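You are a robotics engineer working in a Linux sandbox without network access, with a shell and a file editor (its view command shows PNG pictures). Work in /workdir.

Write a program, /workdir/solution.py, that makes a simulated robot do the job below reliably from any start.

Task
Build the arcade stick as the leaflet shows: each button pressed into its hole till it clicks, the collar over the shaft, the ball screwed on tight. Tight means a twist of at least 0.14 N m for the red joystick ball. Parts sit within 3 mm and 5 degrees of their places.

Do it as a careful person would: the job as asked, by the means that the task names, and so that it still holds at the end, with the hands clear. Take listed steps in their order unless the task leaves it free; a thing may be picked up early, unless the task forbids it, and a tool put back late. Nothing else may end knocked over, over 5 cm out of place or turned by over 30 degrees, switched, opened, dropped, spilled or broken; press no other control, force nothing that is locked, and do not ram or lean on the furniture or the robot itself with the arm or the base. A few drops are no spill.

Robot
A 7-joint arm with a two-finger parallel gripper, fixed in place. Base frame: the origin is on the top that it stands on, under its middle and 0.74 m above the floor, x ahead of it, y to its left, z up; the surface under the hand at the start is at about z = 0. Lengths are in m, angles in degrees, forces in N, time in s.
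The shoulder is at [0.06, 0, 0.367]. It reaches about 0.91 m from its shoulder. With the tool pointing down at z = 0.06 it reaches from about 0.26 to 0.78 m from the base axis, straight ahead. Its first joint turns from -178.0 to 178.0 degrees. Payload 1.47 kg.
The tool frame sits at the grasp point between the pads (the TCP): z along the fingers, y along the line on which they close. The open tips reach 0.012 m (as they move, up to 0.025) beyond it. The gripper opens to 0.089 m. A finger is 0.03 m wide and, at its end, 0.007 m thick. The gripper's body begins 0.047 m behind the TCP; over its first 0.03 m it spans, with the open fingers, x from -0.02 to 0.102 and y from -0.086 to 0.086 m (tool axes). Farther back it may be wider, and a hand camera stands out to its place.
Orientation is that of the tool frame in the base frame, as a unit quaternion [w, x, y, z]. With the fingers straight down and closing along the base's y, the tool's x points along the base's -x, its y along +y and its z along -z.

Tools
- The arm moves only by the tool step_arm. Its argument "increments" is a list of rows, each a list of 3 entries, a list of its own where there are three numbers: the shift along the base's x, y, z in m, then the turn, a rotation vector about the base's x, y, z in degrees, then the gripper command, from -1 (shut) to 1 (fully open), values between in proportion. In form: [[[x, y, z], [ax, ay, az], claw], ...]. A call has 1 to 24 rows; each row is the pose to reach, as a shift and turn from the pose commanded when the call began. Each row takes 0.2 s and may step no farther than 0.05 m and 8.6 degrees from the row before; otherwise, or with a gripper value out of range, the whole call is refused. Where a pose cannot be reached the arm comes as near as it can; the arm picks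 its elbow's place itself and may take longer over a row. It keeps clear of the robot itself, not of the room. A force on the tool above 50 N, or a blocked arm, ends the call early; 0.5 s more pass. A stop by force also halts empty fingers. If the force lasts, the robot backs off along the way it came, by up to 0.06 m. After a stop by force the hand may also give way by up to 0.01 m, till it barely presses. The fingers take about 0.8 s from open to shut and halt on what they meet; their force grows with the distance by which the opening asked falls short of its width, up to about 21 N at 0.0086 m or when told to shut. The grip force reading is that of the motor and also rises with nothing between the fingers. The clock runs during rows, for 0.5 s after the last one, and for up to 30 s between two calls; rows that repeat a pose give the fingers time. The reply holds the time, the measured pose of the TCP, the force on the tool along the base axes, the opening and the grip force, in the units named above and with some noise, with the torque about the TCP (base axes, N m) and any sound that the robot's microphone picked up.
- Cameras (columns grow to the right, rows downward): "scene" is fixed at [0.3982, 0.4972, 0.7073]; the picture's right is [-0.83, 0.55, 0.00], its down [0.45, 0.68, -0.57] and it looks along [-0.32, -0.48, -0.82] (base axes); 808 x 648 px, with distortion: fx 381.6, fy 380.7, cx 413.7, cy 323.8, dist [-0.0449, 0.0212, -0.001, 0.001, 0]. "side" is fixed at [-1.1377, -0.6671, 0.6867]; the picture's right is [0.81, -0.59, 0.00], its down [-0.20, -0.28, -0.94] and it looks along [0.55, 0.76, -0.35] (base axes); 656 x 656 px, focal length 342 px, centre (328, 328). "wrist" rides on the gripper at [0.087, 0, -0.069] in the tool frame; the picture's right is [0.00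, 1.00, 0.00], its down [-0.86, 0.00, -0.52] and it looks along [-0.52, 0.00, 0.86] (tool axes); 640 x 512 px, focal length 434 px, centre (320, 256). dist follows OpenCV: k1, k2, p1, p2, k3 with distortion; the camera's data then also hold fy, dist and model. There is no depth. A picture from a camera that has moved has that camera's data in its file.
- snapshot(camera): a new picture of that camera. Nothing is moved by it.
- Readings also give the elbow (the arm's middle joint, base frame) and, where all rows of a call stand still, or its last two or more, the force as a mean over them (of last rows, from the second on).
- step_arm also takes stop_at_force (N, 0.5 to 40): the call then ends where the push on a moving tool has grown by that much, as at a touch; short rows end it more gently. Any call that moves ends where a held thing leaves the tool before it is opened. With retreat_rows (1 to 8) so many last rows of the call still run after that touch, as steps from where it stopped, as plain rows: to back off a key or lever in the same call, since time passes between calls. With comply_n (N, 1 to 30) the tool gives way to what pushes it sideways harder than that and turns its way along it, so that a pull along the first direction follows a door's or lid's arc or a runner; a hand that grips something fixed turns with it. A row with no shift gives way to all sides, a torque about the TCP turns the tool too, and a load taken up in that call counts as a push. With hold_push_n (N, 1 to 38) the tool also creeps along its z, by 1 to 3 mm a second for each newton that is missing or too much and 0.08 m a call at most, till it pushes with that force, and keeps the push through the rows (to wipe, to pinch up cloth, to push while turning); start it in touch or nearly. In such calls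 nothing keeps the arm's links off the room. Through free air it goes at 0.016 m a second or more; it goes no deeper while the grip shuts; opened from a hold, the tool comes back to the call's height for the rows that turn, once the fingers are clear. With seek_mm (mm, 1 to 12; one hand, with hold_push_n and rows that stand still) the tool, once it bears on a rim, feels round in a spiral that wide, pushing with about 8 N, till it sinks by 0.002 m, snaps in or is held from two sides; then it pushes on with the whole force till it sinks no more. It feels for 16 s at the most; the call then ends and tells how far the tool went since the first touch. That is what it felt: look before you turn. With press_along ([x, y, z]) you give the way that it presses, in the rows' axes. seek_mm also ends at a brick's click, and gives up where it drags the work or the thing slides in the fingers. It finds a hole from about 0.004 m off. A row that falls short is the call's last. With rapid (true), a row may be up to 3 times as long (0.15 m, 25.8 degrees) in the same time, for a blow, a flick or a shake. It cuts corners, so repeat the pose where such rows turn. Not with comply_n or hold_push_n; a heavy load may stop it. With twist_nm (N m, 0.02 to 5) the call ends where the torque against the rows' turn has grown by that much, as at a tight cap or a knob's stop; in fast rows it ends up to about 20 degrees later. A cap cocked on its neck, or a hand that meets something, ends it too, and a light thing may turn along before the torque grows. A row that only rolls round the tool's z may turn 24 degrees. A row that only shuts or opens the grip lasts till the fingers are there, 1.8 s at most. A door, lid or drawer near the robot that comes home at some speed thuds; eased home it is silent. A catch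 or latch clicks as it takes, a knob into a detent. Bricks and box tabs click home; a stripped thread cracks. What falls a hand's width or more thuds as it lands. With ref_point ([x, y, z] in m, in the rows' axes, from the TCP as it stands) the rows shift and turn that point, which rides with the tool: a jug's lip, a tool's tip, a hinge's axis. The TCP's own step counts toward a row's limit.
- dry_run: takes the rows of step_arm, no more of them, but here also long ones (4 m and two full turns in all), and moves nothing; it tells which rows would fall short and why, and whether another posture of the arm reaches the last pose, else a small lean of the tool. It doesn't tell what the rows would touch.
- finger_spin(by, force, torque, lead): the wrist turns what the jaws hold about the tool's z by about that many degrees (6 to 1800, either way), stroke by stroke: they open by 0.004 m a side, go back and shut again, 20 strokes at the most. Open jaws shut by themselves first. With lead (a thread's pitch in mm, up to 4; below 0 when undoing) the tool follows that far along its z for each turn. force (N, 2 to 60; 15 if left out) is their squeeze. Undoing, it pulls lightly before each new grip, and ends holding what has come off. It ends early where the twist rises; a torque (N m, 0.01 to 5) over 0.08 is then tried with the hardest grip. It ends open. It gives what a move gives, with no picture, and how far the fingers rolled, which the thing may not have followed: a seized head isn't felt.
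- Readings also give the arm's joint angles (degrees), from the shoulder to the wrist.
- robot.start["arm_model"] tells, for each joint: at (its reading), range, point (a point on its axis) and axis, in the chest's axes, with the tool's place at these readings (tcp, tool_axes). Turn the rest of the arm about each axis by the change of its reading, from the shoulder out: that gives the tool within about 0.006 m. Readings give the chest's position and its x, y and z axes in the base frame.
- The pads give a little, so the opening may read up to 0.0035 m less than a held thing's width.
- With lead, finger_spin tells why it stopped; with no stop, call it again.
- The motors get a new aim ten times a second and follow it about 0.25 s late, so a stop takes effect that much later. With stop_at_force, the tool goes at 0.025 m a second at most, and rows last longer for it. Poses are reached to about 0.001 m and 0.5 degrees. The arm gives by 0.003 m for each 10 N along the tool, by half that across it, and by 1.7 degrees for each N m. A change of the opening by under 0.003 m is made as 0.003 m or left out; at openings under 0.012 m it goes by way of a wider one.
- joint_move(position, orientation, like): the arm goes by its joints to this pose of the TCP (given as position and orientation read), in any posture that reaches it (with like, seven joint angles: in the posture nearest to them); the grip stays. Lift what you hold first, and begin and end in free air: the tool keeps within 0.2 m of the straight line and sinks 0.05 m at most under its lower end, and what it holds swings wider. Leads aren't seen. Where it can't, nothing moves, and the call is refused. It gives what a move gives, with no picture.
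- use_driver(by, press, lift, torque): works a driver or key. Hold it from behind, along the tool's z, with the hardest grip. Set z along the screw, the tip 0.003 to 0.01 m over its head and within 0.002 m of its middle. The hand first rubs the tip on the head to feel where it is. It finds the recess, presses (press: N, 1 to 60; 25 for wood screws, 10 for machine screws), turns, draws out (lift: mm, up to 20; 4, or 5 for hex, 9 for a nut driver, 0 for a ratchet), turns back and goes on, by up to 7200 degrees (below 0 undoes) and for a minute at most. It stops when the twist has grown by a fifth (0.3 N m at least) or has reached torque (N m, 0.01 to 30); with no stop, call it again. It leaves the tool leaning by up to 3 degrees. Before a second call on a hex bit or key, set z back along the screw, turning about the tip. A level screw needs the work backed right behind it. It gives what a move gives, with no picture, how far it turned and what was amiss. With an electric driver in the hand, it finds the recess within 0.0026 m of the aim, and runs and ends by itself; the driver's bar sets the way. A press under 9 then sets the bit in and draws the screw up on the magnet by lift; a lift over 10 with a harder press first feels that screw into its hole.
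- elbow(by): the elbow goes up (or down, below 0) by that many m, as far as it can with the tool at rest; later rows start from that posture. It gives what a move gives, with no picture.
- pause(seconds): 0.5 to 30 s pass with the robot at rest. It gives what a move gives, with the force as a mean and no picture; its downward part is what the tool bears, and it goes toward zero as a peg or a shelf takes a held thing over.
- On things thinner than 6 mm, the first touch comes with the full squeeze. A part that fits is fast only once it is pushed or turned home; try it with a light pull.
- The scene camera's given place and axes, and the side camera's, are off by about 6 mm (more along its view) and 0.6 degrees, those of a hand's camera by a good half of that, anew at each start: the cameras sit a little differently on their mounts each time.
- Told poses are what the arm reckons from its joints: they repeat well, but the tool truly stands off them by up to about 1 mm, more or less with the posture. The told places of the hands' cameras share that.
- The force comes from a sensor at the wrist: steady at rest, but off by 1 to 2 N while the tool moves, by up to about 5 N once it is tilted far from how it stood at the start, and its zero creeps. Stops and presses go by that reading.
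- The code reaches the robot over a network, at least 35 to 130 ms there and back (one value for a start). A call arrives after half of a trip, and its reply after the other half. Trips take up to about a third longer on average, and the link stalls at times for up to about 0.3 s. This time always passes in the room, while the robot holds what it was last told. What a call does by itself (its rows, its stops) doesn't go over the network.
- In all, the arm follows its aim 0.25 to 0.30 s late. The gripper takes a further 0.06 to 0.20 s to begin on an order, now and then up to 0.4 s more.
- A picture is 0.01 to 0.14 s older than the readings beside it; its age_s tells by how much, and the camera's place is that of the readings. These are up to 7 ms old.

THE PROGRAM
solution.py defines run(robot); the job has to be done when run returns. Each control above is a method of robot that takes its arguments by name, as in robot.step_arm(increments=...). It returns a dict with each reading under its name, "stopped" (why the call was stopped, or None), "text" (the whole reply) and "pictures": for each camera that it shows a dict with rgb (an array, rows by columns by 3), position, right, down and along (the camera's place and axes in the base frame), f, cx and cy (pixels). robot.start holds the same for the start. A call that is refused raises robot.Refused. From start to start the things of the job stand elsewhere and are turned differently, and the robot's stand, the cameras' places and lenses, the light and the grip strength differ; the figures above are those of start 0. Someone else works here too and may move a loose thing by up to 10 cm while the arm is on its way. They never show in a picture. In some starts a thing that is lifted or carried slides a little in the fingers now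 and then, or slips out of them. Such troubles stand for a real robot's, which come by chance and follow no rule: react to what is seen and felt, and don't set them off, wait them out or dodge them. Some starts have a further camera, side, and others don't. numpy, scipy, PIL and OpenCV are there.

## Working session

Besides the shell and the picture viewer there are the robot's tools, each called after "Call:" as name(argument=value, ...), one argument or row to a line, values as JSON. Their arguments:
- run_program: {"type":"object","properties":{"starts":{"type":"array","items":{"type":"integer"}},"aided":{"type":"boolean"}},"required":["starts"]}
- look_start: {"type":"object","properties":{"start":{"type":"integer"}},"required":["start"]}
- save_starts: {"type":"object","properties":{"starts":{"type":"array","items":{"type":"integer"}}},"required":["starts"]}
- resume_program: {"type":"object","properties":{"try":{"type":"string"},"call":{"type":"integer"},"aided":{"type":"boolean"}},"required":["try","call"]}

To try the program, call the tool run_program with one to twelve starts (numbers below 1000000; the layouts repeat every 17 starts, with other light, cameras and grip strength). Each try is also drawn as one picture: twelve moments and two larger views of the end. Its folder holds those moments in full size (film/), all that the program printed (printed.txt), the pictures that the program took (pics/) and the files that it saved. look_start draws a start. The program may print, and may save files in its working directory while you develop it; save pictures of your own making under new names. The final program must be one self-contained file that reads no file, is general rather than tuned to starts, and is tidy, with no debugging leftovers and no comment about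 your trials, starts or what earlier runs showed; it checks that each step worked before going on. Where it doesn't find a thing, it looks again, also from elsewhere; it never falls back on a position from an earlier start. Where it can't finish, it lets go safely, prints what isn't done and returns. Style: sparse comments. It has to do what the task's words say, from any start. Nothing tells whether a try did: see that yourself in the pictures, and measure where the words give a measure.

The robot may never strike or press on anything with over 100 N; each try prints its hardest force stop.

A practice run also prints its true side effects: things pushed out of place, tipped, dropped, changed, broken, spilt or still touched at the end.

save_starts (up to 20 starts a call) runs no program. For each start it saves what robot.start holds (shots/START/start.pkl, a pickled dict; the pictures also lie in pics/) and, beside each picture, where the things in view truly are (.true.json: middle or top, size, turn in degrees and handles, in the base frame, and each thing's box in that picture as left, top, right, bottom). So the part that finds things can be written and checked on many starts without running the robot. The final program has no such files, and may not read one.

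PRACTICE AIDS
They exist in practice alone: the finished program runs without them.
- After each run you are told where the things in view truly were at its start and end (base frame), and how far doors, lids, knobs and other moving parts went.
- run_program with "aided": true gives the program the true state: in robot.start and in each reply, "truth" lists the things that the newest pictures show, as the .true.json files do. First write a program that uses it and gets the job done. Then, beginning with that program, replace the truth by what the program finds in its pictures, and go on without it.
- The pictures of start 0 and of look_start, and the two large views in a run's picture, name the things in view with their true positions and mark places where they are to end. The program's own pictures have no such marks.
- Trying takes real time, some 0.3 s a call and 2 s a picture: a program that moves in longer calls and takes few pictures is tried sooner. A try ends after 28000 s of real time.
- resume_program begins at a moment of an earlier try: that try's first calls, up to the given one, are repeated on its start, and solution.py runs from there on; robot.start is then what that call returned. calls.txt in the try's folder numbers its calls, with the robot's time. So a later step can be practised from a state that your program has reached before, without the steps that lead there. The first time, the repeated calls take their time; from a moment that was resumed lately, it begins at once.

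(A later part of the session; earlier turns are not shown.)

```bash
cd /workdir && cat src/i_job.py
```

```text
# Height on the part at which it is held, how far beyond the TCP, and the width there.
GRIPS = {kind: (0.0235, 0.016, 2 * shape.radius) for kind, shape in SHAPES.items()}
GRIPS.update(collar=(0.0125, 0.0205, 0.018), ball=(0.016, 0.017, 0.035))
BALL_SEAT = 0.075
TWIST = 0.2
TRIES = 8
PITCHES = (0.0, -0.14, 0.14, -0.28, 0.28, -0.42, 0.42)

# A fallen part is stood up on a free patch of the panel, by pitching the hand between taking and releasing it.
PATCH = (-0.005, 0.045)
SWEEP = np.linspace(-0.6, 1.05, 12)
DEEP = np.array([0.0, 0.0, 0.017])
TURNS = 6


class Builder(Bench):
    def neighbours(self, part):
        """The parts that may be in the hand's way."""
        return [other for other in self.parts + (self.odd + self.buttons() if self.fallen else [])
                if np.linalg.norm(middle(other) - middle(part)) > 0.02]

    def buttons(self):
        return [Part(HOLES[i][0], self.on_case(HOLES[i][1], SEAT), UP, 1.0) for i in self.seated]

    def grasp(self, part, stance):
        """Shuts the fingers on a part, as seen from a stance, and lifts it."""
        arm = self.arm
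        foot = (part.foot - stance[:3]) @ arm.axes
        arm.grip(0.0)
        self.forget(part)
        self.held = self.grasped = Part(part.kind, foot * [1, 0, 1], part.axis @ arm.axes, 1.0)
        self.begun, self.laid = True, None

    def landings(self):
        """Stances that hold a part over the free patch, with room to take it again at any pitch."""
        point = self.on_case(PATCH, PANEL + 0.02)
        return [(cost + abs(np.cos(stance[3])), posture, stance) for pitch in SWEEP
                for cost, posture, stance in self.options(point, DEEP, 0.045, (pitch, 0), self.buttons())]

    def take_fallen(self, part):
        """Takes a part that doesn't stand across its widest place, so that it can be turned furthest."""
        arm, shape = self.arm, SHAPES[part.kind]
        if part.kind == "collar":
            height = GRIPS["collar"][0] if part.axis[2] > 0.8 else 0.0012
        else:
            height = GRIPS[part.kind][0] if part.axis[2] > -0.35 or part.kind == "ball" else 0.009
        point, opening = part.foot + height * part.axis, 2 * shape.radius + 0.02
        floor = PANEL if over_case(self.case, point) else 0.0
        point[2] = max(point[2], floor + TIP - DEEP[2] + 0.002)
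        landings, others, options = self.landings(), self.neighbours(part), []
        for pitch in SWEEP if floor else PITCHES:
            for cost, posture, stance in self.options(point, DEEP, opening, (pitch, 0), others):
                axis = part.axis @ tool_axes(stance)
                then = min((later + 6 * slant(axis, end[4]) for later, way, end in landings if way is posture), default=20)
                options.append((3 * cost + then + 9 * abs(pitch) * (not floor), posture, stance))
        arm.opening = opening
        stance = self.approach(options, 0.14)
        self.move([[at_height(stance, stance[2] + 0.035)]])
        if not arm.follow([[stance]], 0.002, stop_at_force=4):
            arm.shift(0.001 * UP)
        self.grasp(part, arm.stance)
        if not self.holding() or not arm.shift(0.02 * UP, 0.005):
            raise Setback(f"the fallen {part.kind} part didn't come up")

    def set_down(self):
        """Puts the held part on the free patch, as near to upright as the wrist allows."""
        arm, held = self.arm, self.held
        stance = self.approach([(cost + 6 * slant(held.axis, stance[4]), posture, stance)
                                for cost, posture, stance in self.landings()], 0.14)
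        if arm.follow([[at_height(stance, stance[2] + 0.008)]], 0.01, stop_at_force=5):
            arm.shift(-0.023 * UP, 0.001, stop_at_force=3)
        if not self.holding():
            raise Setback(f"the {held.kind} part has slipped out")
        self.laid = Part(held.kind, self.foot(), arm.axes @ held.axis, 1.0)
        self.parts.append(self.laid)
        self.fallen[held.kind] = self.laid.foot
        self.let_go()
        arm.shift(0.04 * UP)

    def standing(self, kind):
        """A loose part of a kind that stands upright, or has been stood up again."""
        for _ in range(TURNS):
            part = self.find(kind)
            if part.axis[2] > np.cos(0.3 if kind == "ball" else 0.1):
                return posed(kind, middle(part), UP)
            self.take_fallen(part)
            self.set_down()
        raise Setback(f"the {kind} part won't stand")

    def pick(self, kind, goal):
        """Takes a part in a way that also suits setting it down with its foot at goal."""
        arm = self.arm
        height, depth, width = GRIPS[kind]
        opening = width + 0.016
        part = self.standing(kind)
        others, options = self.neighbours(part), []
        for pitch in PITCHES:
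            if any(option[0] < 6 * abs(pitch) for option in options):
                break
            point, offset = part.foot + height * UP, [0, 0, depth + 0.009 * abs(pitch)]
            onward = self.options(goal + height * UP, offset, width, (pitch, 0))
            for cost, posture, stance in self.options(point, offset, opening, (pitch, 0), others):
                then = [later + 0.04 * abs(end[3] - stance[3]) for later, way, end in onward if way is posture]
                options.append((cost + min(then, default=20) + 6 * abs(pitch), posture, stance))
        arm.opening = opening
        stance = self.approach(options, 0.12)
        tilt, offset = stance[4:], [0, 0, depth + 0.009 * abs(stance[4])]

        def aim(view):
            seen = best_fit(view, around(part, 0.004), (0.004, 0.004, 0.002, 0), 0.003)
            if seen.share < 0.5:
                self.forget(part)
                raise Setback(f"the {kind} part isn't where it was")
            level = min((0.0, TRAY, PANEL), key=lambda z: abs(z - seen.foot[2]))
            if abs(level - seen.foot[2]) < 0.0025:
                seen = fit_part([view], seen._replace(foot=np.r_[seen.foot[:2], level]), (0.004, 0.004, 0, 0), 0.002)
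            return seen, stance_for(seen.foot + height * UP, offset, stance[3], tilt)

        part, stance = aim(self.look())
        self.move([[at_height(stance, part.foot[2] + 0.04 + TIP)]])
        if not arm.follow([[stance]], 0.01, stop_at_force=6):
            raise Setback("the fingers met something")
        part, stance = aim(self.look())
        if np.linalg.norm(stance[:3] - arm.position) > 0.001:
            self.move([[stance]])
        else:
            stance = arm.stance
        self.grasp(part, stance)
        if abs(arm.width - width + 0.0005) > 0.003:
            self.let_go()
            raise Setback(f"the {kind} part isn't properly in the fingers")
        if not arm.shift(0.015 * UP, 0.005):
            raise Setback(f"the {kind} part didn't come up")

    def holding(self):
        return self.held is not None and self.arm.width > 0.6 * GRIPS[self.held.kind][2]

    def see_held(self, view):
        """Measures how the part sits in the fingers, and hides it from the view."""
        arm, shape = self.arm, SHAPES[self.held.kind]
        if not self.holding():
            raise Setback(f"the {self.held.kind} part has slipped out")
        was = self.grasped._replace(foot=arm.position + arm.axes @ self.grasped.foot, axis=arm.axes @ self.grasped.axis)
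        guesses = [was._replace(foot=was.foot - slide * UP) for slide in (0, 0.003, 0.006, 0.009)]
        part = best_fit(view, guesses, (0.0002, 0.001, 0.003, 0.003), 0.002, True)
        askew = False
        if part.share < 0.8:
            tilts = [turn(angle * arm.axes[:, 1]) @ was.axis for angle in ((0, -0.2, 0.2) if shape.rings else (0,))]
            guesses = [guess._replace(foot=middle(guess) - shape.middle * axis, axis=axis)
                       for guess in guesses for axis in tilts]
            loose = best_fit(view, guesses, (0.004, 0.001, 0.004, 0.2 * bool(shape.rings)), 0.004, True)
            askew = loose.share > part.share + 0.15
            part = loose if askew else part
        if part.share < 0.45:
            raise Setback(f"the {part.kind} part isn't in the fingers as it was")
        self.held = part._replace(foot=(part.foot - arm.position) @ arm.axes, axis=part.axis @ arm.axes)
        if askew:
            self.grasped = self.held
        view.hide(part.foot + 1.05 * surface(shape) @ turn(lean(part.axis)).T)

    def upright(self):
        """The tilt of the tool that stands the held part upright."""
        tilt = lean(FLIP @ self.held.axis)
        return tilt[1], -tilt[0]

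    def hover(self, place, level, spare=0.0):
        """Brings the held part's foot just above a place on the case, by what the camera sees of both."""
        arm = self.arm
        options = self.options(self.on_case(place, level), self.held.foot, arm.width, self.upright())
        options = [option for option in options if np.degrees(option[2][3] - spare) >= option[1].swings[0] - 1]
        swing = self.approach(options, SHAFT_TOP + 0.012 + self.held.foot[2])[3]
        for _ in range(5):
            view, expected = self.look(), self.on_case(place, level)
            self.see_held(view)
            if not self.find_case(view):
                self.regain_case()
                raise Setback("the case was out of sight")
            if np.linalg.norm(self.on_case(place, level) - expected) > 0.01:
                raise Setback("the case has moved")
            goal = stance_for(self.on_case(place, level + 0.004), self.held.foot, swing, self.upright())
            close = np.linalg.norm(goal[:3] - arm.position) < 0.0015
            if not close or np.linalg.norm((goal[:3] - arm.position)[:2]) > 0.0003:
                self.move([[at_height(goal, max(goal[2], arm.position[2]))], [goal]][bool(close):])
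            if close:
                return
        raise Setback("the part can't be lined up")

    def foot(self):
        return self.arm.position + self.arm.axes @ self.held.foot

    def lower_onto(self, level, depth, enough):
        """Lowers the held part into a hole or over the shaft, feeling round for it if it bears on the rim."""
        arm = self.arm
        for _ in range(2):
            if not arm.shift((level - depth - self.foot()[2]) * UP, 0.003, stop_at_force=12) or self.foot()[2] < level - enough:
                break
        if self.foot()[2] > level - enough / 2 and self.holding():
            arm.read(self.robot.step_arm(increments=[arm.row(np.zeros(3))] * 2, hold_push_n=6, seek_mm=3,
                                         press_along=[0, 0, -1]))
        if self.foot()[2] > level - enough:
            raise Setback(f"the {self.held.kind} part doesn't go in")

    def let_go(self):
        self.arm.grip(max(self.arm.width, GRIPS[self.held.kind][2]) + 0.009)
        self.held = None

    def seen_at(self, view, kind, place, levels):
        """The part that stands at a place on the case with its foot near one of the levels, if there is one."""
        self.find_case(view)
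        guesses = [Part(kind, self.on_case(place, z), UP, 0.0) for z in levels]
        part = best_fit(view, guesses, (0.0005, 0.0005, 0.003, 0), 0.003, place == SHAFT)
        if part.share > 0.45 and np.linalg.norm(part.foot - self.on_case(place, part.foot[2])) < 0.0025:
            return part

    def press(self, place, top):
        """Presses a button that lies in its hole with the shut fingertips, till it clicks."""
        arm = self.arm
        point, tilt = self.on_case(place, top + 0.006), (-0.14 * (radius_of(self.on_case(place, 0)) < 0.17), 0)
        if np.linalg.norm(point - arm.position) > 0.04:
            self.approach(self.options(point, [0, 0, TIP], 0.0, tilt), 0.12)
        self.move([[stance_for(point, [0, 0, TIP], arm.swing, tilt)]])
        arm.grip(0.0)
        arm.heard = ""
        arm.shift((SEAT + BUTTON - 0.007 - point[2]) * UP, 0.0015, stop_at_force=32)
        proud = (arm.position + TIP * arm.axes[:, 2])[2] - SEAT - BUTTON
        arm.shift(0.018 * UP, 0.006)
        if "snap" not in arm.heard and "click" not in arm.heard and proud > 0.0008:
            raise Setback("the button didn't click")

    def fit_button(self, index, again):
        colour, place, _ = HOLES[index]
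        levels = SEAT + np.array([0.002, 0.009, 0.016])
        button = again and self.seen_at(self.view_of(self.on_case(place, PANEL), 0.14), colour, place, levels)
        if not button:
            if self.held is None:
                self.pick(colour, self.on_case(place, PANEL))
            self.hover(place, PANEL)
            self.lower_onto(PANEL, 0.005, 0.0025)
            self.let_go()
            button = self.seen_at(self.look(), colour, place, levels)
        if not button:
            raise Setback("the button isn't in its hole")
        self.press(place, button.foot[2] + BUTTON)
        self.seated.append(index)

    def on_shaft(self, kind, levels):
        """The height of a part's foot on the shaft, or infinity where it isn't there."""
        part = self.seen_at(self.view_of(self.on_case(SHAFT, levels[0]), levels[0] + 0.09), kind, SHAFT, levels)
        return part.foot[2] if part else np.inf

    def fit_collar(self, again):
        if not again or self.on_shaft("collar", [PANEL]) > PANEL + 0.0025:
            if self.held is None:
                self.pick("collar", self.on_case(SHAFT, SHAFT_TOP))
            self.hover(SHAFT, SHAFT_TOP)
            self.lower_onto(SHAFT_TOP, SHAFT_TOP - PANEL - 0.002, 0.02)
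            self.let_go()
            if self.on_shaft("collar", [PANEL]) > PANEL + 0.0025:
                raise Setback("the collar isn't down on the panel")
        self.fitted.append("collar")

    def start_thread(self):
        """Sets the held ball on the shaft and turns it till a light pull shows that the thread has taken."""
        arm = self.arm
        self.hover(SHAFT, SHAFT_TOP + 0.001, np.pi / 2)
        arm.shift(-0.009 * UP, 0.001, stop_at_force=3)
        foot, tilt = self.foot(), arm.stance[4:]
        self.move([[stance_for(foot - 0.0002 * angle * UP, self.held.foot, arm.swing - angle, tilt)
                    for angle in np.linspace(0, np.pi / 2, 13)]])
        if not arm.shift(0.005 * UP, 0.0005, stop_at_force=3 + max(arm.force[2], 0)) and self.holding():
            return self.let_go()
        if self.holding() and "ball" in self.fallen:
            # Its hole must lie askew underneath: turning the ball over brings that into sight.
            self.held = self.held._replace(foot=2 * middle(self.held) - self.held.foot, axis=-self.held.axis)
            self.set_down()
        self.fallen["ball"] = self.arm.position
        raise Setback("the thread didn't take")

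    def tighten(self, foot):
        arm = self.arm
        height, depth, width = GRIPS["ball"]
        arm.opening = width + 0.016
        stance = self.approach(self.options(self.on_case(SHAFT, foot + height), [0, 0, depth], arm.opening), 0.15)
        self.move([[stance]])
        for _ in range(5):
            arm.read(self.robot.finger_spin(by=1080, force=20, torque=TWIST, lead=1.15))
            if arm.stopped:
                break
        tight = "torque asked for" in (arm.stopped or "")
        if self.on_shaft("ball", [BALL_SEAT]) > BALL_SEAT + 0.002 or not tight:
            raise Setback("the ball isn't tight")

    def fit_ball(self, again):
        levels = [SHAFT_TOP, BALL_SEAT + 0.002]
        foot = self.on_shaft("ball", levels) if again else np.inf
        if foot > SHAFT_TOP + 0.003:
            self.fitted = ["collar"]
            if self.held is None:
                self.pick("ball", self.on_case(SHAFT, SHAFT_TOP))
            self.start_thread()
            self.fitted.append("ball")
            foot = self.on_shaft("ball", levels)
        if foot > SHAFT_TOP + 0.003:
            raise Setback("the ball isn't on the shaft")
        self.tighten(foot)

    def recover(self, kind, afresh):
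        """Gets clear after a setback and takes a new look; to begin afresh, a held part is put down."""
        arm = self.arm
        arm.shift(0.02 * UP)
        if not self.holding():
            if self.begun:
                self.held, self.fallen[kind] = None, arm.position
            self.inspect(at_height(arm.position, 0.022))
        self.regain_case()
        if self.held is None:
            self.scan(self.look())
        elif afresh:
            self.set_down()

    def steps(self):
        """The leaflet's steps: what each is called, its kind of part, and how it is done."""
        for colour in dict.fromkeys(hole[0] for hole in HOLES):
            holes = [i for i, hole in enumerate(HOLES) if hole[0] == colour]
            for i in sorted(holes, key=lambda i: radius_of(self.on_case(HOLES[i][1], 0))):
                yield f"{colour} button", colour, partial(self.fit_button, i)
        yield "collar", "collar", self.fit_collar
        yield "ball", "ball", self.fit_ball

    def carry_out(self, name, kind, step):
        self.begun = False
        for attempt in range(TRIES):
            try:
                if attempt and kind:
                    self.recover(kind, attempt % 3 == 0)
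                step(self.begun and self.held is None)
                return True
            except (Setback, self.robot.Refused) as setback:
                print(f"{name}: {setback}")
        return False

    def withdraw(self):
        """Puts down whatever is still held and lifts the hand clear."""
        arm = self.arm
        with suppress(Setback, self.robot.Refused):
            if self.holding():
                self.set_down()
        if self.holding():
            arm.follow([[at_height(arm.stance, 0.03)]], 0.005, stop_at_force=4)
            self.let_go()
        arm.follow([[in_reach(at_height(arm.stance, max(arm.position[2], 0.2)), arm.posture)]])


def run(robot):
    builder = Builder(robot)
    if not builder.carry_out("survey", None, lambda again: builder.survey()):
        print("not done: the whole job")
        return
    steps = list(builder.steps())
    while steps and builder.carry_out(*steps[0]):
        steps.pop(0)
    builder.withdraw()
    print("not done: " + ", ".join(name for name, _, _ in steps) if steps else "done")
```

```bash
cd /workdir && cat src/z_trace.py exp/drop3.py lib.py tr.sh show.py; ls runs | tail -30
```

```text
# ---- development trace ----
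import pickle as _pickle, time as _time, traceback as _tb
_out = open('trace.txt', 'w', buffering=1)
_meta = []
np.set_printoptions(precision=1, suppress=True, linewidth=250)
def _log(*a): print(*a, file=_out)
_KNOWN = ('time','position','orientation','ft_force','wrist_torque','grip_width','finger_force','joint angles','elbow','chest position','chest axes','mean force','joints allow','stops so far','stopped')
class _Robot:
    def __init__(s, r): s._r = r; s.start = r.start; s.Refused = r.Refused; s.n = 0; s.truth = None
    def __getattr__(s, name):
        f = getattr(s._r, name)
        def call(**kw):
            s.n += 1
            try: r = f(**kw)
            except s._r.Refused as e:
                _log(s.n, name, 'REFUSED', e); raise
            opts = {k: v for k, v in kw.items() if k not in ('increments', 'position', 'orientation', 'like')}
            if name == 'snapshot':
                pic = r['pictures'][kw['camera']]; b = _state.get('b')
                _meta.append(dict(n=s.n, cam=kw['camera'], pic={k: v for k, v in pic.items() if k != 'rgb'}, truth=r.get('truth'), sum=int(pic['rgb'].sum()),
                    state=None if b is None else dict(fix=b.fix, case=b.case, leaflet=b.leaflet, held=None if b.held is None else tuple(b.held), seated=list(b.seated), fitted=list(b.fitted), position=b.arm.position, axes=b.arm.axes, width=b.arm.width)))
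                s.truth = r.get('truth'); _log(s.n, 'snap', kw['camera'], '#%d' % (len(_meta) - 1))
            elif name == 'dry_run':
                if 'every' not in r['text']: _log(s.n, 'dry', r['text'][:200])
            else:
                extra = [l for l in r['text'].split('\n') if not l.startswith(_KNOWN)]
                _log(s.n, name[:5], len(kw.get('increments', [])), opts or '', 't=%.1f' % r['time'], np.array(r['position']) * 1000, 'F', np.array(r['ft_force']), 'Tz', r['wrist_torque'][2], 'w=%.1f' % (r['grip_width'] * 1000), 'J', [int(j) for j in r['joint angles']], (r['stopped'] or '')[:90], extra or '')
            return r
        return call
_state = {}
def _wrap(name, show):
    f = globals()[name]
    def g(*a, **k):
        r = f(*a, **k); s = show(r, a)
        if s is not None: _log('     ', name, s)
        return r
    globals()[name] = g
_wrap('fit_case', lambda r, a: (len(a[0]), r[0][:2] * 1000, round(np.degrees(r[0][2]), 2), None if r[1] is None else r[1] * 1000, round(r[2], 2)))
_wrap('search_case', lambda r, a: (r[0][:2] * 1000, round(np.degrees(r[0][2])), round(r[1], 2)))
_wrap('search_leaflet', lambda r, a: (r[0][:2] * 1000, round(np.degrees(r[0][2])), round(r[1], 2)))
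_wrap('fit_part', lambda r, a: f'{r.kind} {r.foot * 1000} {np.degrees(lean(r.axis))[:2]} {r.share:.2f} {a[2]}' if r.share > 0.35 and len(a[0]) == 1 else None)
def _method(cls, name):
    f = getattr(cls, name)
    def g(self, *a, **k):
        _state['b'] = self
        _log('>>', name, *[x for x in a if isinstance(x, (str, int, float, tuple)) and not isinstance(x, Part)])
        try: r = f(self, *a, **k)
        except Setback as e:
            _log('!!', name, e); raise
        if name == 'approach': _log('      stance', r[:3] * 1000, np.degrees(r[3:]), 'r=%.3f' % radius_of(r), 'best cost %.2f' % min(o[0] for o in a[0]), 'room %.3f' % self.room(self.hand(r, self.arm.opening)).min())
        if name == 'examine':
            T = [(t['name'][:12], t['centre'], t['tilt']) for m in _meta[-3:] for t in m['truth'] or [] if np.linalg.norm(np.array(t['centre'])[:2] - middle(a[0])[:2]) < 0.04 and t['size'][0] < 0.05]
            _log('      examined', a[0].kind, middle(a[0]) * 1000, 'guess tilt %.0f share %.2f' % (np.degrees(np.arccos(a[0].axis[2])), a[0].share), '->', None if r is None else (r.kind, middle(r) * 1000, 'tilt %.0f' % np.degrees(np.arccos(r.axis[2])), round(r.share, 2)), T[-2:])
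        if name == 'set_down': _log('      laid tilt %.0f' % np.degrees(np.arccos(self.laid.axis[2])))
        if name == 'see_held': _log('      held', self.held.foot * 1000, np.degrees(self.upright()))
        return r
    setattr(Builder, name, g)
for _n in ('survey', 'approach', 'pick', 'hover', 'see_held', 'lower_onto', 'press', 'recover', 'find', 'scan', 'stand_up', 'tighten', 'start_thread', 'set_down', 'seen_at', 'take_fallen', 'examine', 'landings_', 'regain_case', 'inspect', 'withdraw'):
    if hasattr(Builder, _n): _method(Builder, _n)
_run = run
def run(robot):
    t = _time.time(); c = _time.process_time()
    try: _run(_Robot(robot))
    except Exception:
        _log(_tb.format_exc()); print(_tb.format_exc()[-700:])
    _pickle.dump(_meta, open('meta.pkl', 'wb'))
    print('real %.0f s, cpu %.0f s' % (_time.time() - t, _time.process_time() - c))


_hover = Builder.hover
_dropped = set()
def hover(self, place, level, spare=0.0):
    arm = self.arm
    rng = np.random.default_rng(int(abs(self.leaflet[0]) * 1e5) + int(abs(place[0] * 1e3 + place[1] * 1e4)) + len(self.fitted))
    key = (place, self.held.kind)
    if key not in _dropped and (rng.random() < 0.25 or self.held.kind in ('ball', 'collar')):
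        _dropped.add(key)
        goal = self.on_case(place, PANEL)
        end = in_reach(np.r_[goal[:2], 0.094 + self.held.foot[2], arm.stance[3:]], arm.posture)
        arm.follow([[in_reach(at_height(arm.stance, end[2]), arm.posture)]], 0.028)
        path = resample([arm.stance, end], 0.028)[:22]
        k = int(rng.integers(0, max(1, len(path) - 3)))
        rows = arm.rows(path[:k + 4], arm.position, arm.axes)
        for r in rows[k:]:
            r[2] = 0.2
        arm.read(self.robot.step_arm(increments=rows))
        arm.grip(0.0)
        raise Setback('PRACTICE DROP')
    _dropped.add(key)
    return _hover(self, place, level, spare)
Builder.hover = hover


class Abort(Exception):
    pass
_find, _standing = Builder.find, Builder.standing
def standing(self, kind):
    try:
        return _standing(self, kind)
    except Setback as e:
        if 'nowhere' in str(e) or "won't stand" in str(e):
            raise Abort(str(e))
        raise
Builder.standing = standing
_carry = Builder.carry_out
def carry_out(self, name, kind, step):
    try:
        if not _carry(self, name, kind, step):
            print(name, 'GAVE UP'); self.withdraw()
    except Abort as e:
        print(name, 'ABORTED', e)
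        if 'stand' in str(e): return False
    return True
Builder.carry_out = carry_out
exec(open('/workdir/dev.py').read())
class Run:
    def __init__(s,name):
        s.dir='/workdir/runs/'+name; s.M=pickle.load(open(s.dir+'/meta.pkl','rb'))
        s.files=[f for f in sorted(glob.glob(s.dir+'/pics/*.png'),key=lambda f:int(f.split('/')[-1].split('_')[0])) if not f.split('/')[-1].startswith('000')]
        if len(s.files)!=len(s.M):
            sums={int(cv2.imread(f).sum()):f for f in s.files}; s.files=[sums.get(m['sum']) for m in s.M]
    def pic(s,i): return dict(s.M[i]['pic'],rgb=cv2.imread(s.files[i])[:,:,::-1])
    def bench(s,i):
        st=s.M[i]['state']
        b=bench_for(s.pic(i),st['case'],st['leaflet'],st['fix'],st['width'],st['seated'],st['fitted'],st['position'],st['axes'])
        b.arm.stance=np.r_[st['position'],0,0,0]
        b.held=None if st['held'] is None else Part(*st['held'])
        return b
    def truth(s,i,n): return [t for t in s.M[i]['truth'] if n in t['name']]
def label(im,t):
    im=np.ascontiguousarray(im); cv2.putText(im,str(t),(5,20),0,0.6,(0,255,255),2); return im
def bgr(v,g=0.8): return (255*(v.rgb/255)**g).astype(np.uint8)[:,:,::-1].copy()
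def draw_case(v,pose,filled=()):
    im=bgr(v); e=case_edges(to_local(pose,v.eye),filled); px=v.project(to_base(pose,e[:,0]))
    for p in px[v.sees(px)]: cv2.circle(im,tuple(int(round(a)) for a in p),1,(255,0,255),-1)
    return im
def show(items,cols=3,scale=1.0):
    R={}; ims=[]
    for n,i in items:
        R.setdefault(n,Run(n)); ims.append(label(cv2.resize(cv2.imread(R[n].files[i]),(int(640*scale),int(512*scale)),interpolation=cv2.INTER_AREA),f'{n[-7:]} #{i}'))
    sheet(ims,cols)
#!/bin/bash
# tr.sh run from-pattern [n] [occurrence]
f=runs/$1/trace.txt; l=$(grep -n -- "$2" $f | sed -n "${4:-1}p" | cut -d: -f1)
tail -n +$l $f | head -${3:-40} | sed 's/np.float64//g; s/array//g' | cut -c1-${W:-220}
exec(open('/workdir/lib.py').read())
items=[(a.split(':')[0],int(i)) for a in sys.argv[3:] for i in a.split(':')[1].split(',')]
show(items,int(sys.argv[1]),float(sys.argv[2]))
013_start6
013_start7
014_start11
014_start12
014_start15
014_start2
014_start4
014_start9
015_start10
015_start12
015_start3
015_start7
016_start10
016_start12
016_start16
016_start2
016_start3
016_start5
017_start16
017_start17
017_start18
017_start21
017_start23
017_start24
017_start25
017_start26
017_start28
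017_start30
017_start31
017_start32
```

```bash
cd /workdir && for r in runs/017*; do echo == $r; cat $r/printed.txt | head -40; done
```

```text
== runs/017_start16
white button: PRACTICE DROP
red button: the red part didn't come up
red button: PRACTICE DROP
blue button: PRACTICE DROP
blue button: PRACTICE DROP
green button: PRACTICE DROP
collar: PRACTICE DROP
ball: PRACTICE DROP
ball: the thread didn't take
ball: the thread didn't take
ball: the thread didn't take
done
real 3634 s, cpu 583 s
== runs/017_start17
white button: PRACTICE DROP
blue button: PRACTICE DROP
green button: the green part isn't where it was
green button: PRACTICE DROP
green button ABORTED the green part is nowhere to be seen
collar: PRACTICE DROP
ball: PRACTICE DROP
ball: the thread didn't take
ball: the thread didn't take
ball: the thread didn't take
done
real 3439 s, cpu 506 s
== runs/017_start18
red button: PRACTICE DROP
collar: PRACTICE DROP
ball: PRACTICE DROP
ball: the thread didn't take
ball: the thread didn't take
ball: the thread didn't take
done
real 3149 s, cpu 475 s
== runs/017_start21
red button: PRACTICE DROP
green button: PRACTICE DROP
collar: PRACTICE DROP
ball: PRACTICE DROP
done
real 1868 s, cpu 205 s
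== runs/017_start23
collar: PRACTICE DROP
ball: PRACTICE DROP
done
real 1681 s, cpu 182 s
== runs/017_start24
white button: PRACTICE DROP
green button: PRACTICE DROP
collar: PRACTICE DROP
ball: PRACTICE DROP
ball: the place is out of reach
ball: the place is out of reach
ball ABORTED the ball part is nowhere to be seen
done
real 2016 s, cpu 270 s
== runs/017_start25
white button: PRACTICE DROP
blue button: PRACTICE DROP
blue button: PRACTICE DROP
collar: PRACTICE DROP
collar: the collar part isn't where it was
collar: the collar part isn't where it was
collar: the collar part isn't where it was
collar: the collar part isn't where it was
collar: the collar part isn't where it was
collar: the collar part isn't where it was
collar: the collar part isn't where it was
collar GAVE UP
ball: PRACTICE DROP
ball: the thread didn't take
ball: the thread didn't take
done
real 3609 s, cpu 648 s
== runs/017_start26
white button: PRACTICE DROP
yellow button ABORTED the yellow part is nowhere to be seen
collar: PRACTICE DROP
ball: PRACTICE DROP
done
real 2282 s, cpu 297 s
== runs/017_start28
red button: PRACTICE DROP
blue button: PRACTICE DROP
collar: PRACTICE DROP
ball: PRACTICE DROP
ball: the thread didn't take
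ball: the thread didn't take
ball: the thread didn't take
done
real 3528 s, cpu 542 s
== runs/017_start30
white button: PRACTICE DROP
red button: PRACTICE DROP
blue button: PRACTICE DROP
collar: PRACTICE DROP
ball: PRACTICE DROP
ball: the hand didn't get there (stopped in row 3: the force on the tool passed its limit at 50 N (the readings are from after the stop); the commanded pose is now the measured one)
ball: the thread didn't take
ball: the thread didn't take
done
real 3420 s, cpu 602 s
== runs/017_start31
red button: PRACTICE DROP
blue button: PRACTICE DROP
collar: PRACTICE DROP
ball: PRACTICE DROP
ball: the thread didn't take
done
real 2573 s, cpu 350 s
== runs/017_start32
red button: PRACTICE DROP
green button: PRACTICE DROP
collar: PRACTICE DROP
collar ABORTED the collar part won't stand
not done: collar, ball
real 2273 s, cpu 343 s
```

```bash
cd /workdir && l=$(grep -n "passed its limit" runs/017_start30/trace.txt | head -1 | cut -d: -f1); sed -n "$((l-45)),$((l+8))p" runs/017_start30/trace.txt | sed 's/np.float64//g; s/array//g' | grep -v fit_part | cut -c1-260
```

```text
      stance [386.7 -24.4 153. ] [-30.   0.   0.] r=0.328 best cost 0.05 room 0.151
518 snap wrist #128
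>> approach 0.15300000000000002
520 step_ 10  t=957.4 [386.6 -25.7 152.6] F [-0.4  0.2  0.4] Tz 0.0 w=88.8 J [-15, -6, 11, 157, 2, 28, 87]  
      stance [386.7 -24.4 153. ] [-90.   0.   0.] r=0.328 best cost 0.05 room 0.157
521 snap wrist #129
>> approach 0.15300000000000002
523 step_ 22  t=962.7 [386.4 -24.8 153. ] F [-0.1  0.   0.5] Tz 0.0 w=88.8 J [-1, -6, -3, 157, 0, 28, -68]  
524 step_ 4  t=964.1 [386.4 -24.8 152.9] F [-0.2  0.1  0.4] Tz 0.0 w=88.8 J [0, -6, -5, 157, 0, 28, -90]  
      stance [386.7 -24.4 153. ] [90.  0.  0.] r=0.328 best cost 0.05 room 0.157
525 snap wrist #130
>> scan
>> scan
>> scan
      examined red [386.7 -24.4  63. ] guess tilt 0 share 0.49 -> None [('red joystick', [0.395, 0.006, 0.016], 104), ('red joystick', [0.395, 0.006, 0.016], 104)]
>> examine
>> approach 0.135
527 step_ 2  t=979.4 [395.5   6.1 135.2] F [-0.4  0.2  0.4] Tz 0.01 w=88.8 J [3, -1, -2, 156, 0, 24, -89]  
      stance [395.1   5.5 135. ] [90.  0.  0.] r=0.335 best cost 0.00 room 0.164
528 snap wrist #131
>> approach 0.135
530 step_ 10  t=982.3 [394.4   4.6 134.9] F [-0.3  0.1  0.3] Tz 0.01 w=88.8 J [2, -1, -1, 156, 0, 24, -29]  
      stance [395.1   5.5 135. ] [30.  0.  0.] r=0.335 best cost 0.00 room 0.156
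531 snap wrist #132
>> approach 0.135
533 step_ 18  t=986.7 [394.4   4.9 134.5] F [-0.1  0.1  0.3] Tz 0.0 w=88.8 J [0, -1, 1, 156, 0, 24, 90]  
      stance [395.1   5.5 135. ] [-90.   0.   0.] r=0.335 best cost 0.00 room 0.164
534 snap wrist #133
>> scan
>> scan
>> scan
      examined ball [395.1   5.5  14.2] guess tilt 0 share 0.93 -> ('ball', ([394.4,   5.6,  15.8]), 'tilt 0', 0.84) [('red joystick', [0.395, 0.006, 0.016], 104), ('red joystick', [0.395, 0.006, 0.016], 104)]
>> approach 0.12
536 step_ 20  t=1008.5 [394.4   5.1 119.8] F [-0.1 -0.2  0.4] Tz 0.0 w=50.8 J [-1, 1, 1, 156, 0, 21, -50]  
      stance [394.4   5.6  32.3] [50.  0.  0.] r=0.334 best cost 1.96 room 0.122
537 snap wrist #134
538 step_ 3  t=1010.0 [394.    4.6  71.4] F [-1.8  0.1  3.8] Tz 0.02 w=51.5 J [-1, 13, 1, 155, 0, 11, -49] stopped in row 3: the force on the tool passed its limit at 50 N (the readings are from af 
!! pick the hand didn't get there (stopped in row 3: the force on the tool passed its limit at 50 N (the readings are from after the stop); the commanded pose is now the measured one)
>> recover ball False
539 step_ 3  t=1011.2 [393.9   4.7  91.2] F [-0.4  0.1  0.3] Tz 0.0 w=50.8 J [-1, 8, 2, 156, 0, 15, -50]  
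>> inspect
>> approach 0.19
541 step_ 5  t=1013.2 [394.    5.3 189.9] F [-0.2  0.1  0.5] Tz 0.0 w=50.8 J [-1, -12, 2, 155, 1, 36, -45]  
      stance [393.9   4.7 190. ] [45.  0.  0.] r=0.334 best cost 0.04 room 0.179
542 snap wrist #135
```

```bash
cd /workdir && l=$(grep -n "isn't where it was" runs/017_start25/trace.txt | head -1 | cut -d: -f1); sed -n "$((l-25)),$((l+3))p" runs/017_start25/trace.txt | sed 's/np.float64//g; s/array//g' | cut -c1-260; echo; grep -E "examined|laid|!!" runs/017_start32/trace.txt | sed 's/np.float64//g; s/array//g' | cut -c1-300
```

```text
>> approach 0.135
424 step_ 22  t=718.2 [315.6 395.6 137. ] F [0.2 0.6 0.5] Tz -0.01 w=88.8 J [38, 45, 31, 89, 152, -52, 30]  
425 step_ 4  t=719.6 [315.3 395.  136.6] F [0.4 0.4 0. ] Tz -0.01 w=88.8 J [40, 44, 26, 89, 156, -51, 48]  
      stance [317.3 396.4 135. ] [-210.    0.    0.] r=0.473 best cost 0.00 room 0.105
426 snap wrist #105
>> scan
      fit_part collar [317.3 397.    0.4] [0. 0.] 1.00 (0.006, 0.006, 0.003, 0)
      fit_part white [236.7 636.3   4. ] [-0. -0.] 0.38 (0.006, 0.006, 0.003, 0)
>> scan
>> scan
      examined collar [317.3 396.4   5.8] guess tilt 0 share 0.81 -> ('collar', ([317.2, 397.1,   6. ]), 'tilt 1', 0.99) [('white dust c', [0.318, 0.397, 0.008], 0), ('white dust c', [0.318, 0.397, 0.008], 0)]
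>> approach 0.12
428 step_ 7  t=747.6 [320.4 398.4 121.1] F [0.2 0.5 0.1] Tz -0.01 w=33.9 J [35, 50, 36, 88, 145, -53, 15]  
      stance [317.2 397.1  34. ] [-170.    0.    0.] r=0.473 best cost 0.02 room 0.071
429 snap wrist #106
      fit_part collar [317.2 397.1   0.5] [ 0. -0.] 0.90 (0.004, 0.004, 0.002, 0)
      fit_part collar [317.3 397.3   0. ] [ 0. -0.] 0.90 (0.004, 0.004, 0, 0)
430 step_ 3  t=749.1 [319.1 399.7  66.5] F [0.5 0.4 0.2] Tz -0.02 w=33.9 J [37, 55, 33, 88, 142, -47, 18]  
431 step_ 5 {'stop_at_force': 6} t=751.2 [316.8 397.8  33.7] F [0.3 0.6 0. ] Tz -0.01 w=33.9 J [38, 58, 31, 88, 140, -44, 20]  
432 snap wrist #107
      fit_part collar [317.4 398.4  -0.8] [0. 0.] 0.42 (0.004, 0.004, 0.002, 0)
      fit_part collar [317.5 398.7  -1.2] [ 0. -0.] 0.41 (0.004, 0.004, 0.002, 0)
      fit_part collar [317.2 398.1  -0.5] [ 0. -0.] 0.35 (0.004, 0.004, 0.002, 0)
      fit_part collar [317.3 398.4  -0.8] [ 0. -0.] 0.41 (0.004, 0.004, 0.002, 0)
      fit_part collar [317.2 398.2  -0.6] [ 0. -0.] 0.41 (0.004, 0.004, 0.002, 0)
!! pick the collar part isn't where it was
>> recover collar False
433 step_ 3  t=753.4 [316.6 397.2  53. ] F [0.4 0.5 0. ] Tz -0.02 w=33.9 J [37, 56, 32, 89, 141, -46, 19]  
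>> inspect

!! hover PRACTICE DROP
      examined ball [532.4  -4.5  15.7] guess tilt 0 share 1.00 -> ('ball', ([527. ,  -4.7,  21.8]), 'tilt 0', 0.72) [('red joystick', [0.528, -0.003, 0.022], 0), ('red joystick', [0.528, -0.003, 0.022], 0)]
      examined ball [311.4 -64.6  67.3] guess tilt 0 share 0.70 -> ('red', ([311.1, -65.6,  67.1]), 'tilt 1', 0.82) [('large red sn', [0.311, -0.065, 0.064], 0), ('large red sn', [0.311, -0.065, 0.064], 0)]
!! hover PRACTICE DROP
      examined green [ 158.9 -193.6   63. ] guess tilt 0 share 0.64 -> None []
      examined green [ 173.  -190.2   63. ] guess tilt 0 share 0.89 -> None [('large red sn', [0.204, -0.168, 0.042], 0), ('large red sn', [0.204, -0.168, 0.042], 0)]
!! approach the place is out of reach
      examined green [  48.5 -192.4   16. ] guess tilt 0 share 1.00 -> ('green', ([  50.4, -191.4,   17.5]), 'tilt 0', 0.81) [('large green ', [0.05, -0.192, 0.015], 0), ('large green ', [0.05, -0.192, 0.015], 0)]
!! hover PRACTICE DROP
      examined white [400.3 -73.   19. ] guess tilt 0 share 0.28 -> ('collar', ([395.9, -79.3,  13.8]), 'tilt 162', 0.86) [('white dust c', [0.396, -0.078, 0.01], 162), ('white dust c', [0.396, -0.078, 0.01], 162)]
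      laid tilt 110
      examined collar [ 277.5 -179.7   66.7] guess tilt 110 share 1.00 -> ('collar', ([ 290.4, -167.4,   60.9]), 'tilt 178', 0.76) [('white dust c', [0.292, -0.167, 0.057], 180), ('white dust c', [0.292, -0.167, 0.057], 180)]
      laid tilt 103
      examined collar [ 277.7 -179.6   68.1] guess tilt 103 share 1.00 -> ('collar', ([ 290. , -161.3,   61.1]), 'tilt 178', 0.78) [('white dust c', [0.291, -0.161, 0.057], 180), ('white dust c', [0.291, -0.161, 0.057], 180)]
      laid tilt 103
      examined collar [ 277.8 -178.9   67.3] guess tilt 103 share 1.00 -> ('collar', ([ 286.3, -169.6,   61. ]), 'tilt 179', 0.79) [('white dust c', [0.288, -0.17, 0.057], 180), ('white dust c', [0.288, -0.17, 0.057], 180)]
      laid tilt 101
      examined collar [ 278.  -179.1   66.2] guess tilt 101 share 1.00 -> ('collar', ([ 289.4, -163.7,   61.2]), 'tilt 179', 0.84) [('white dust c', [0.291, -0.164, 0.057], 180), ('white dust c', [0.291, -0.164, 0.057], 180)]
      laid tilt 104
      examined collar [ 277.8 -178.9   68.2] guess tilt 104 share 1.00 -> ('collar', ([ 294.5, -161.1,   61.5]), 'tilt 177', 0.81) [('white dust c', [0.296, -0.161, 0.057], 180), ('white dust c', [0.296, -0.161, 0.057], 180)]
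      laid tilt 93
```

```bash
cd /workdir && grep -E "examined|laid|!!" runs/017_start24/trace.txt | sed 's/np.float64//g; s/array//g' | cut -c1-300 | tail -12; echo; grep -E "examined|laid|!!|>> find" runs/017_start26/trace.txt | sed 's/np.float64//g; s/array//g' | cut -c1-300 | head -14;  echo; grep -E "examined|laid|!!" runs/017_start16/trace.txt | sed 's/np.float64//g; s/array//g' | cut -c1-300
```

```text
      examined ball [405.2 201.8  13.5] guess tilt 0 share 1.00 -> ('ball', ([407. , 200.8,  18. ]), 'tilt 109', 0.81) [('red joystick', [0.407, 0.202, 0.016], 112), ('red joystick', [0.407, 0.202, 0.016], 112)]
!! approach the place is out of reach
!! take_fallen the place is out of reach
!! pick the place is out of reach
      examined ball [407.  200.8  18. ] guess tilt 109 share 0.81 -> ('red', ([407.3, 202. ,  22.2]), 'tilt 157', 0.83) [('red joystick', [0.407, 0.202, 0.016], 112), ('red joystick', [0.407, 0.202, 0.016], 112)]
      examined red [407.3 202.   22.2] guess tilt 157 share 0.83 -> ('ball', ([407. , 201.1,  18.2]), 'tilt 108', 0.85) [('red joystick', [0.407, 0.202, 0.016], 112), ('red joystick', [0.407, 0.202, 0.016], 112)]
!! approach the place is out of reach
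!! take_fallen the place is out of reach
!! pick the place is out of reach
      examined red [397.9 164.5  63. ] guess tilt 0 share 0.74 -> ('red', ([407.9, 200.2,  21.2]), 'tilt 162', 0.83) [('red joystick', [0.407, 0.202, 0.016], 112), ('red joystick', [0.407, 0.202, 0.016], 112)]
      examined red [407.9 200.2  21.2] guess tilt 162 share 0.83 -> ('red', ([407.6, 202.2,  22.1]), 'tilt 159', 0.81) [('red joystick', [0.407, 0.202, 0.016], 112), ('red joystick', [0.407, 0.202, 0.016], 112)]
!! find the ball part is nowhere to be seen

>> find white
!! hover PRACTICE DROP
>> find white
      examined collar [379.  455.3  12. ] guess tilt 0 share 1.00 -> ('collar', ([378.5, 455.3,  10.5]), 'tilt 0', 0.99) [('white dust c', [0.378, 0.455, 0.013], 0), ('white dust c', [0.378, 0.455, 0.013], 0)]
      examined white [374.5 -62.3  19. ] guess tilt 0 share 0.31 -> ('white', ([372.2, -58.2,  18.4]), 'tilt 81', 0.77) [('small yellow', [0.381, -0.093, 0.018], 83), ('small white ', [0.373, -0.06, 0.018], 83)]
      laid tilt 21
>> find white
      examined white [398.4 233.3  69.3] guess tilt 21 share 1.00 -> ('white', ([393.5, 242.8,  66.2]), 'tilt 0', 0.94) [('small white ', [0.393, 0.243, 0.064], 0), ('small white ', [0.393, 0.243, 0.064], 0)]
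>> find yellow
!! find the yellow part is nowhere to be seen
>> find red
>> find red
>> find blue
>> find blue

!! hover PRACTICE DROP
      examined white [514.9 -53.5  19. ] guess tilt 0 share 0.19 -> ('white', ([521.1, -52.4,  13.8]), 'tilt 81', 0.94) [('small white ', [0.521, -0.053, 0.013], 83), ('small white ', [0.521, -0.053, 0.013], 83)]
      laid tilt 72
      examined white [484.6 -18.   64.8] guess tilt 72 share 1.00 -> ('white', ([470.2, -17. ,  62.9]), 'tilt 83', 0.99) [('small white ', [0.47, -0.017, 0.062], 84), ('small white ', [0.47, -0.017, 0.062], 84)]
      laid tilt 15
      examined white [468.3 -16.9  67.9] guess tilt 15 share 1.00 -> ('white', ([468.1, -12.3,  66.7]), 'tilt 0', 0.94) [('small white ', [0.47, -0.013, 0.064], 0), ('small white ', [0.47, -0.013, 0.064], 0)]
!! pick the red part didn't come up
      examined red [574.1 200.7  22.3] guess tilt 0 share 1.00 -> ('red', ([573.9, 200.7,  22.3]), 'tilt 1', 0.96) [('large red sn', [0.576, 0.201, 0.02], 0), ('large red sn', [0.576, 0.201, 0.02], 0)]
      examined red [624.7 251.6  21.6] guess tilt 0 share 1.00 -> ('red', ([624.6, 251.6,  21.6]), 'tilt 1', 0.95) [('large red sn', [0.627, 0.252, 0.02], 0), ('large red sn', [0.627, 0.252, 0.02], 0)]
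!! hover PRACTICE DROP
      examined red [549.6 187.8  19. ] guess tilt 0 share 1.00 -> ('red', ([550.4, 183.3,  25.1]), 'tilt 19', 0.98) [('large red sn', [0.552, 0.183, 0.024], 19), ('large red sn', [0.552, 0.183, 0.024], 19)]
      laid tilt 2
      examined red [468.2 -20.8  66.6] guess tilt 2 share 1.00 -> ('red', ([468.1, -20.7,  66.5]), 'tilt 0', 0.96) [('large red sn', [0.469, -0.021, 0.064], 0), ('large red sn', [0.469, -0.021, 0.064], 0)]
!! hover PRACTICE DROP
      examined blue [613.8 162.5  21.1] guess tilt 0 share 0.75 -> ('blue', ([613. , 162.3,  22. ]), 'tilt 1', 0.93) [('large blue s', [0.614, 0.162, 0.02], 0), ('large blue s', [0.614, 0.162, 0.02], 0)]
      examined blue [664.2 213.3  20.7] guess tilt 0 share 0.84 -> ('blue', ([663.4, 212.9,  21.5]), 'tilt 0', 0.96) [('large blue s', [0.665, 0.213, 0.02], 0), ('large blue s', [0.665, 0.213, 0.02], 0)]
!! hover PRACTICE DROP
      examined blue [480.1  77.2  63. ] guess tilt 0 share 0.90 -> ('blue', ([479.4,  75.3,  65.3]), 'tilt 85', 0.96) [('large blue s', [0.482, 0.075, 0.065], 83), ('large blue s', [0.482, 0.075, 0.065], 83)]
      laid tilt 8
      examined blue [467.7 -18.4  66.7] guess tilt 8 share 1.00 -> ('blue', ([468. , -18.2,  66.6]), 'tilt 0', 0.97) [('large blue s', [0.469, -0.019, 0.064], 0), ('large blue s', [0.469, -0.019, 0.064], 0)]
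!! hover PRACTICE DROP
      examined green [ 294.8 -221.7   19. ] guess tilt 0 share 0.99 -> ('green', ([ 289.8, -223.5,   22.1]), 'tilt 82', 0.87) [('large green ', [0.291, -0.224, 0.021], 83), ('large green ', [0.291, -0.224, 0.021], 83)]
      laid tilt 21
      examined green [468.5 -16.6  70.1] guess tilt 21 share 1.00 -> ('green', ([470.7,  -8. ,  66.9]), 'tilt 0', 0.98) [('large green ', [0.472, -0.009, 0.064], 0), ('large green ', [0.472, -0.009, 0.064], 0)]
!! hover PRACTICE DROP
      examined collar [588.4  97.6   5.1] guess tilt 0 share 1.00 -> ('collar', ([588.5,  97.4,   5.4]), 'tilt 1', 1.0) [('white dust c', [0.59, 0.097, 0.008], 0), ('white dust c', [0.59, 0.097, 0.008], 0)]
!! hover PRACTICE DROP
!! start_thread PRACTICE DROP
      examined ball [636.8 133.9  17.7] guess tilt 0 share 0.92 -> ('ball', ([636. , 134.2,  20.1]), 'tilt 0', 0.88) [('red joystick', [0.638, 0.134, 0.021], 104), ('red joystick', [0.638, 0.134, 0.021], 104)]
      laid tilt 120
!! start_thread the thread didn't take
      examined ball [471.4 -18.   65.4] guess tilt 0 share 1.00 -> ('ball', ([471.4, -18.3,  66.2]), 'tilt 120', 0.99) [('red joystick', [0.473, -0.019, 0.066], 55), ('red joystick', [0.473, -0.019, 0.066], 55)]
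      laid tilt 43
      examined ball [466.3 -20.7  67.2] guess tilt 43 share 1.00 -> ('ball', ([465.4, -23.8,  66.5]), 'tilt 54', 1.0) [('red joystick', [0.467, -0.023, 0.066], 33), ('red joystick', [0.467, -0.023, 0.066], 33)]
      laid tilt 2
      examined ball [468.9 -20.8  67.3] guess tilt 2 share 1.00 -> ('ball', ([465.9, -23.7,  66.7]), 'tilt 14', 0.99) [('red joystick', [0.467, -0.023, 0.066], 73), ('red joystick', [0.467, -0.023, 0.066], 73)]
      laid tilt 120
!! start_thread the thread didn't take
      examined ball [467.  -20.3  66.7] guess tilt 0 share 1.00 -> ('ball', ([466.6, -20.4,  66.5]), 'tilt 123', 1.0) [('red joystick', [0.468, -0.02, 0.066], 73), ('red joystick', [0.468, -0.02, 0.066], 73)]
      laid tilt 47
      examined ball [469.1 -20.5  67.4] guess tilt 47 share 1.00 -> ('ball', ([467.4, -26.9,  66.8]), 'tilt 67', 0.97) [('red joystick', [0.469, -0.026, 0.066], 90), ('red joystick', [0.469, -0.026, 0.066], 90)]
      laid tilt 2
      examined ball [468.2 -19.8  67.5] guess tilt 2 share 1.00 -> ('ball', ([467.6, -25.7,  66.2]), 'tilt 17', 0.97) [('red joystick', [0.469, -0.025, 0.065], 104), ('red joystick', [0.469, -0.025, 0.065], 104)]
      laid tilt 120
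!! start_thread the thread didn't take
      examined ball [465.5 -38.4  65.3] guess tilt 0 share 0.98 -> ('ball', ([465.3, -38.6,  66.3]), 'tilt 105', 0.91) [('red joystick', [0.466, -0.039, 0.065], 104), ('red joystick', [0.466, -0.039, 0.065], 104)]
      laid tilt 11
      examined ball [468.4 -20.4  67. ] guess tilt 11 share 1.00 -> ('ball', ([465.9, -19.9,  66.5]), 'tilt 10', 1.0) [('red joystick', [0.467, -0.019, 0.066], 0), ('red joystick', [0.467, -0.019, 0.066], 0)]
```

```bash
cd /workdir && python3 show.py 2 0.9 017_start25:106,107 017_start30:134 017_start24:100 2>&1 | tail -3; grep -n "examined ball" -B12 runs/017_start24/trace.txt | grep snap | head -3
```

```text
811-378 snap wrist #94
815-381 snap wrist #95
867-405 snap wrist #101
```

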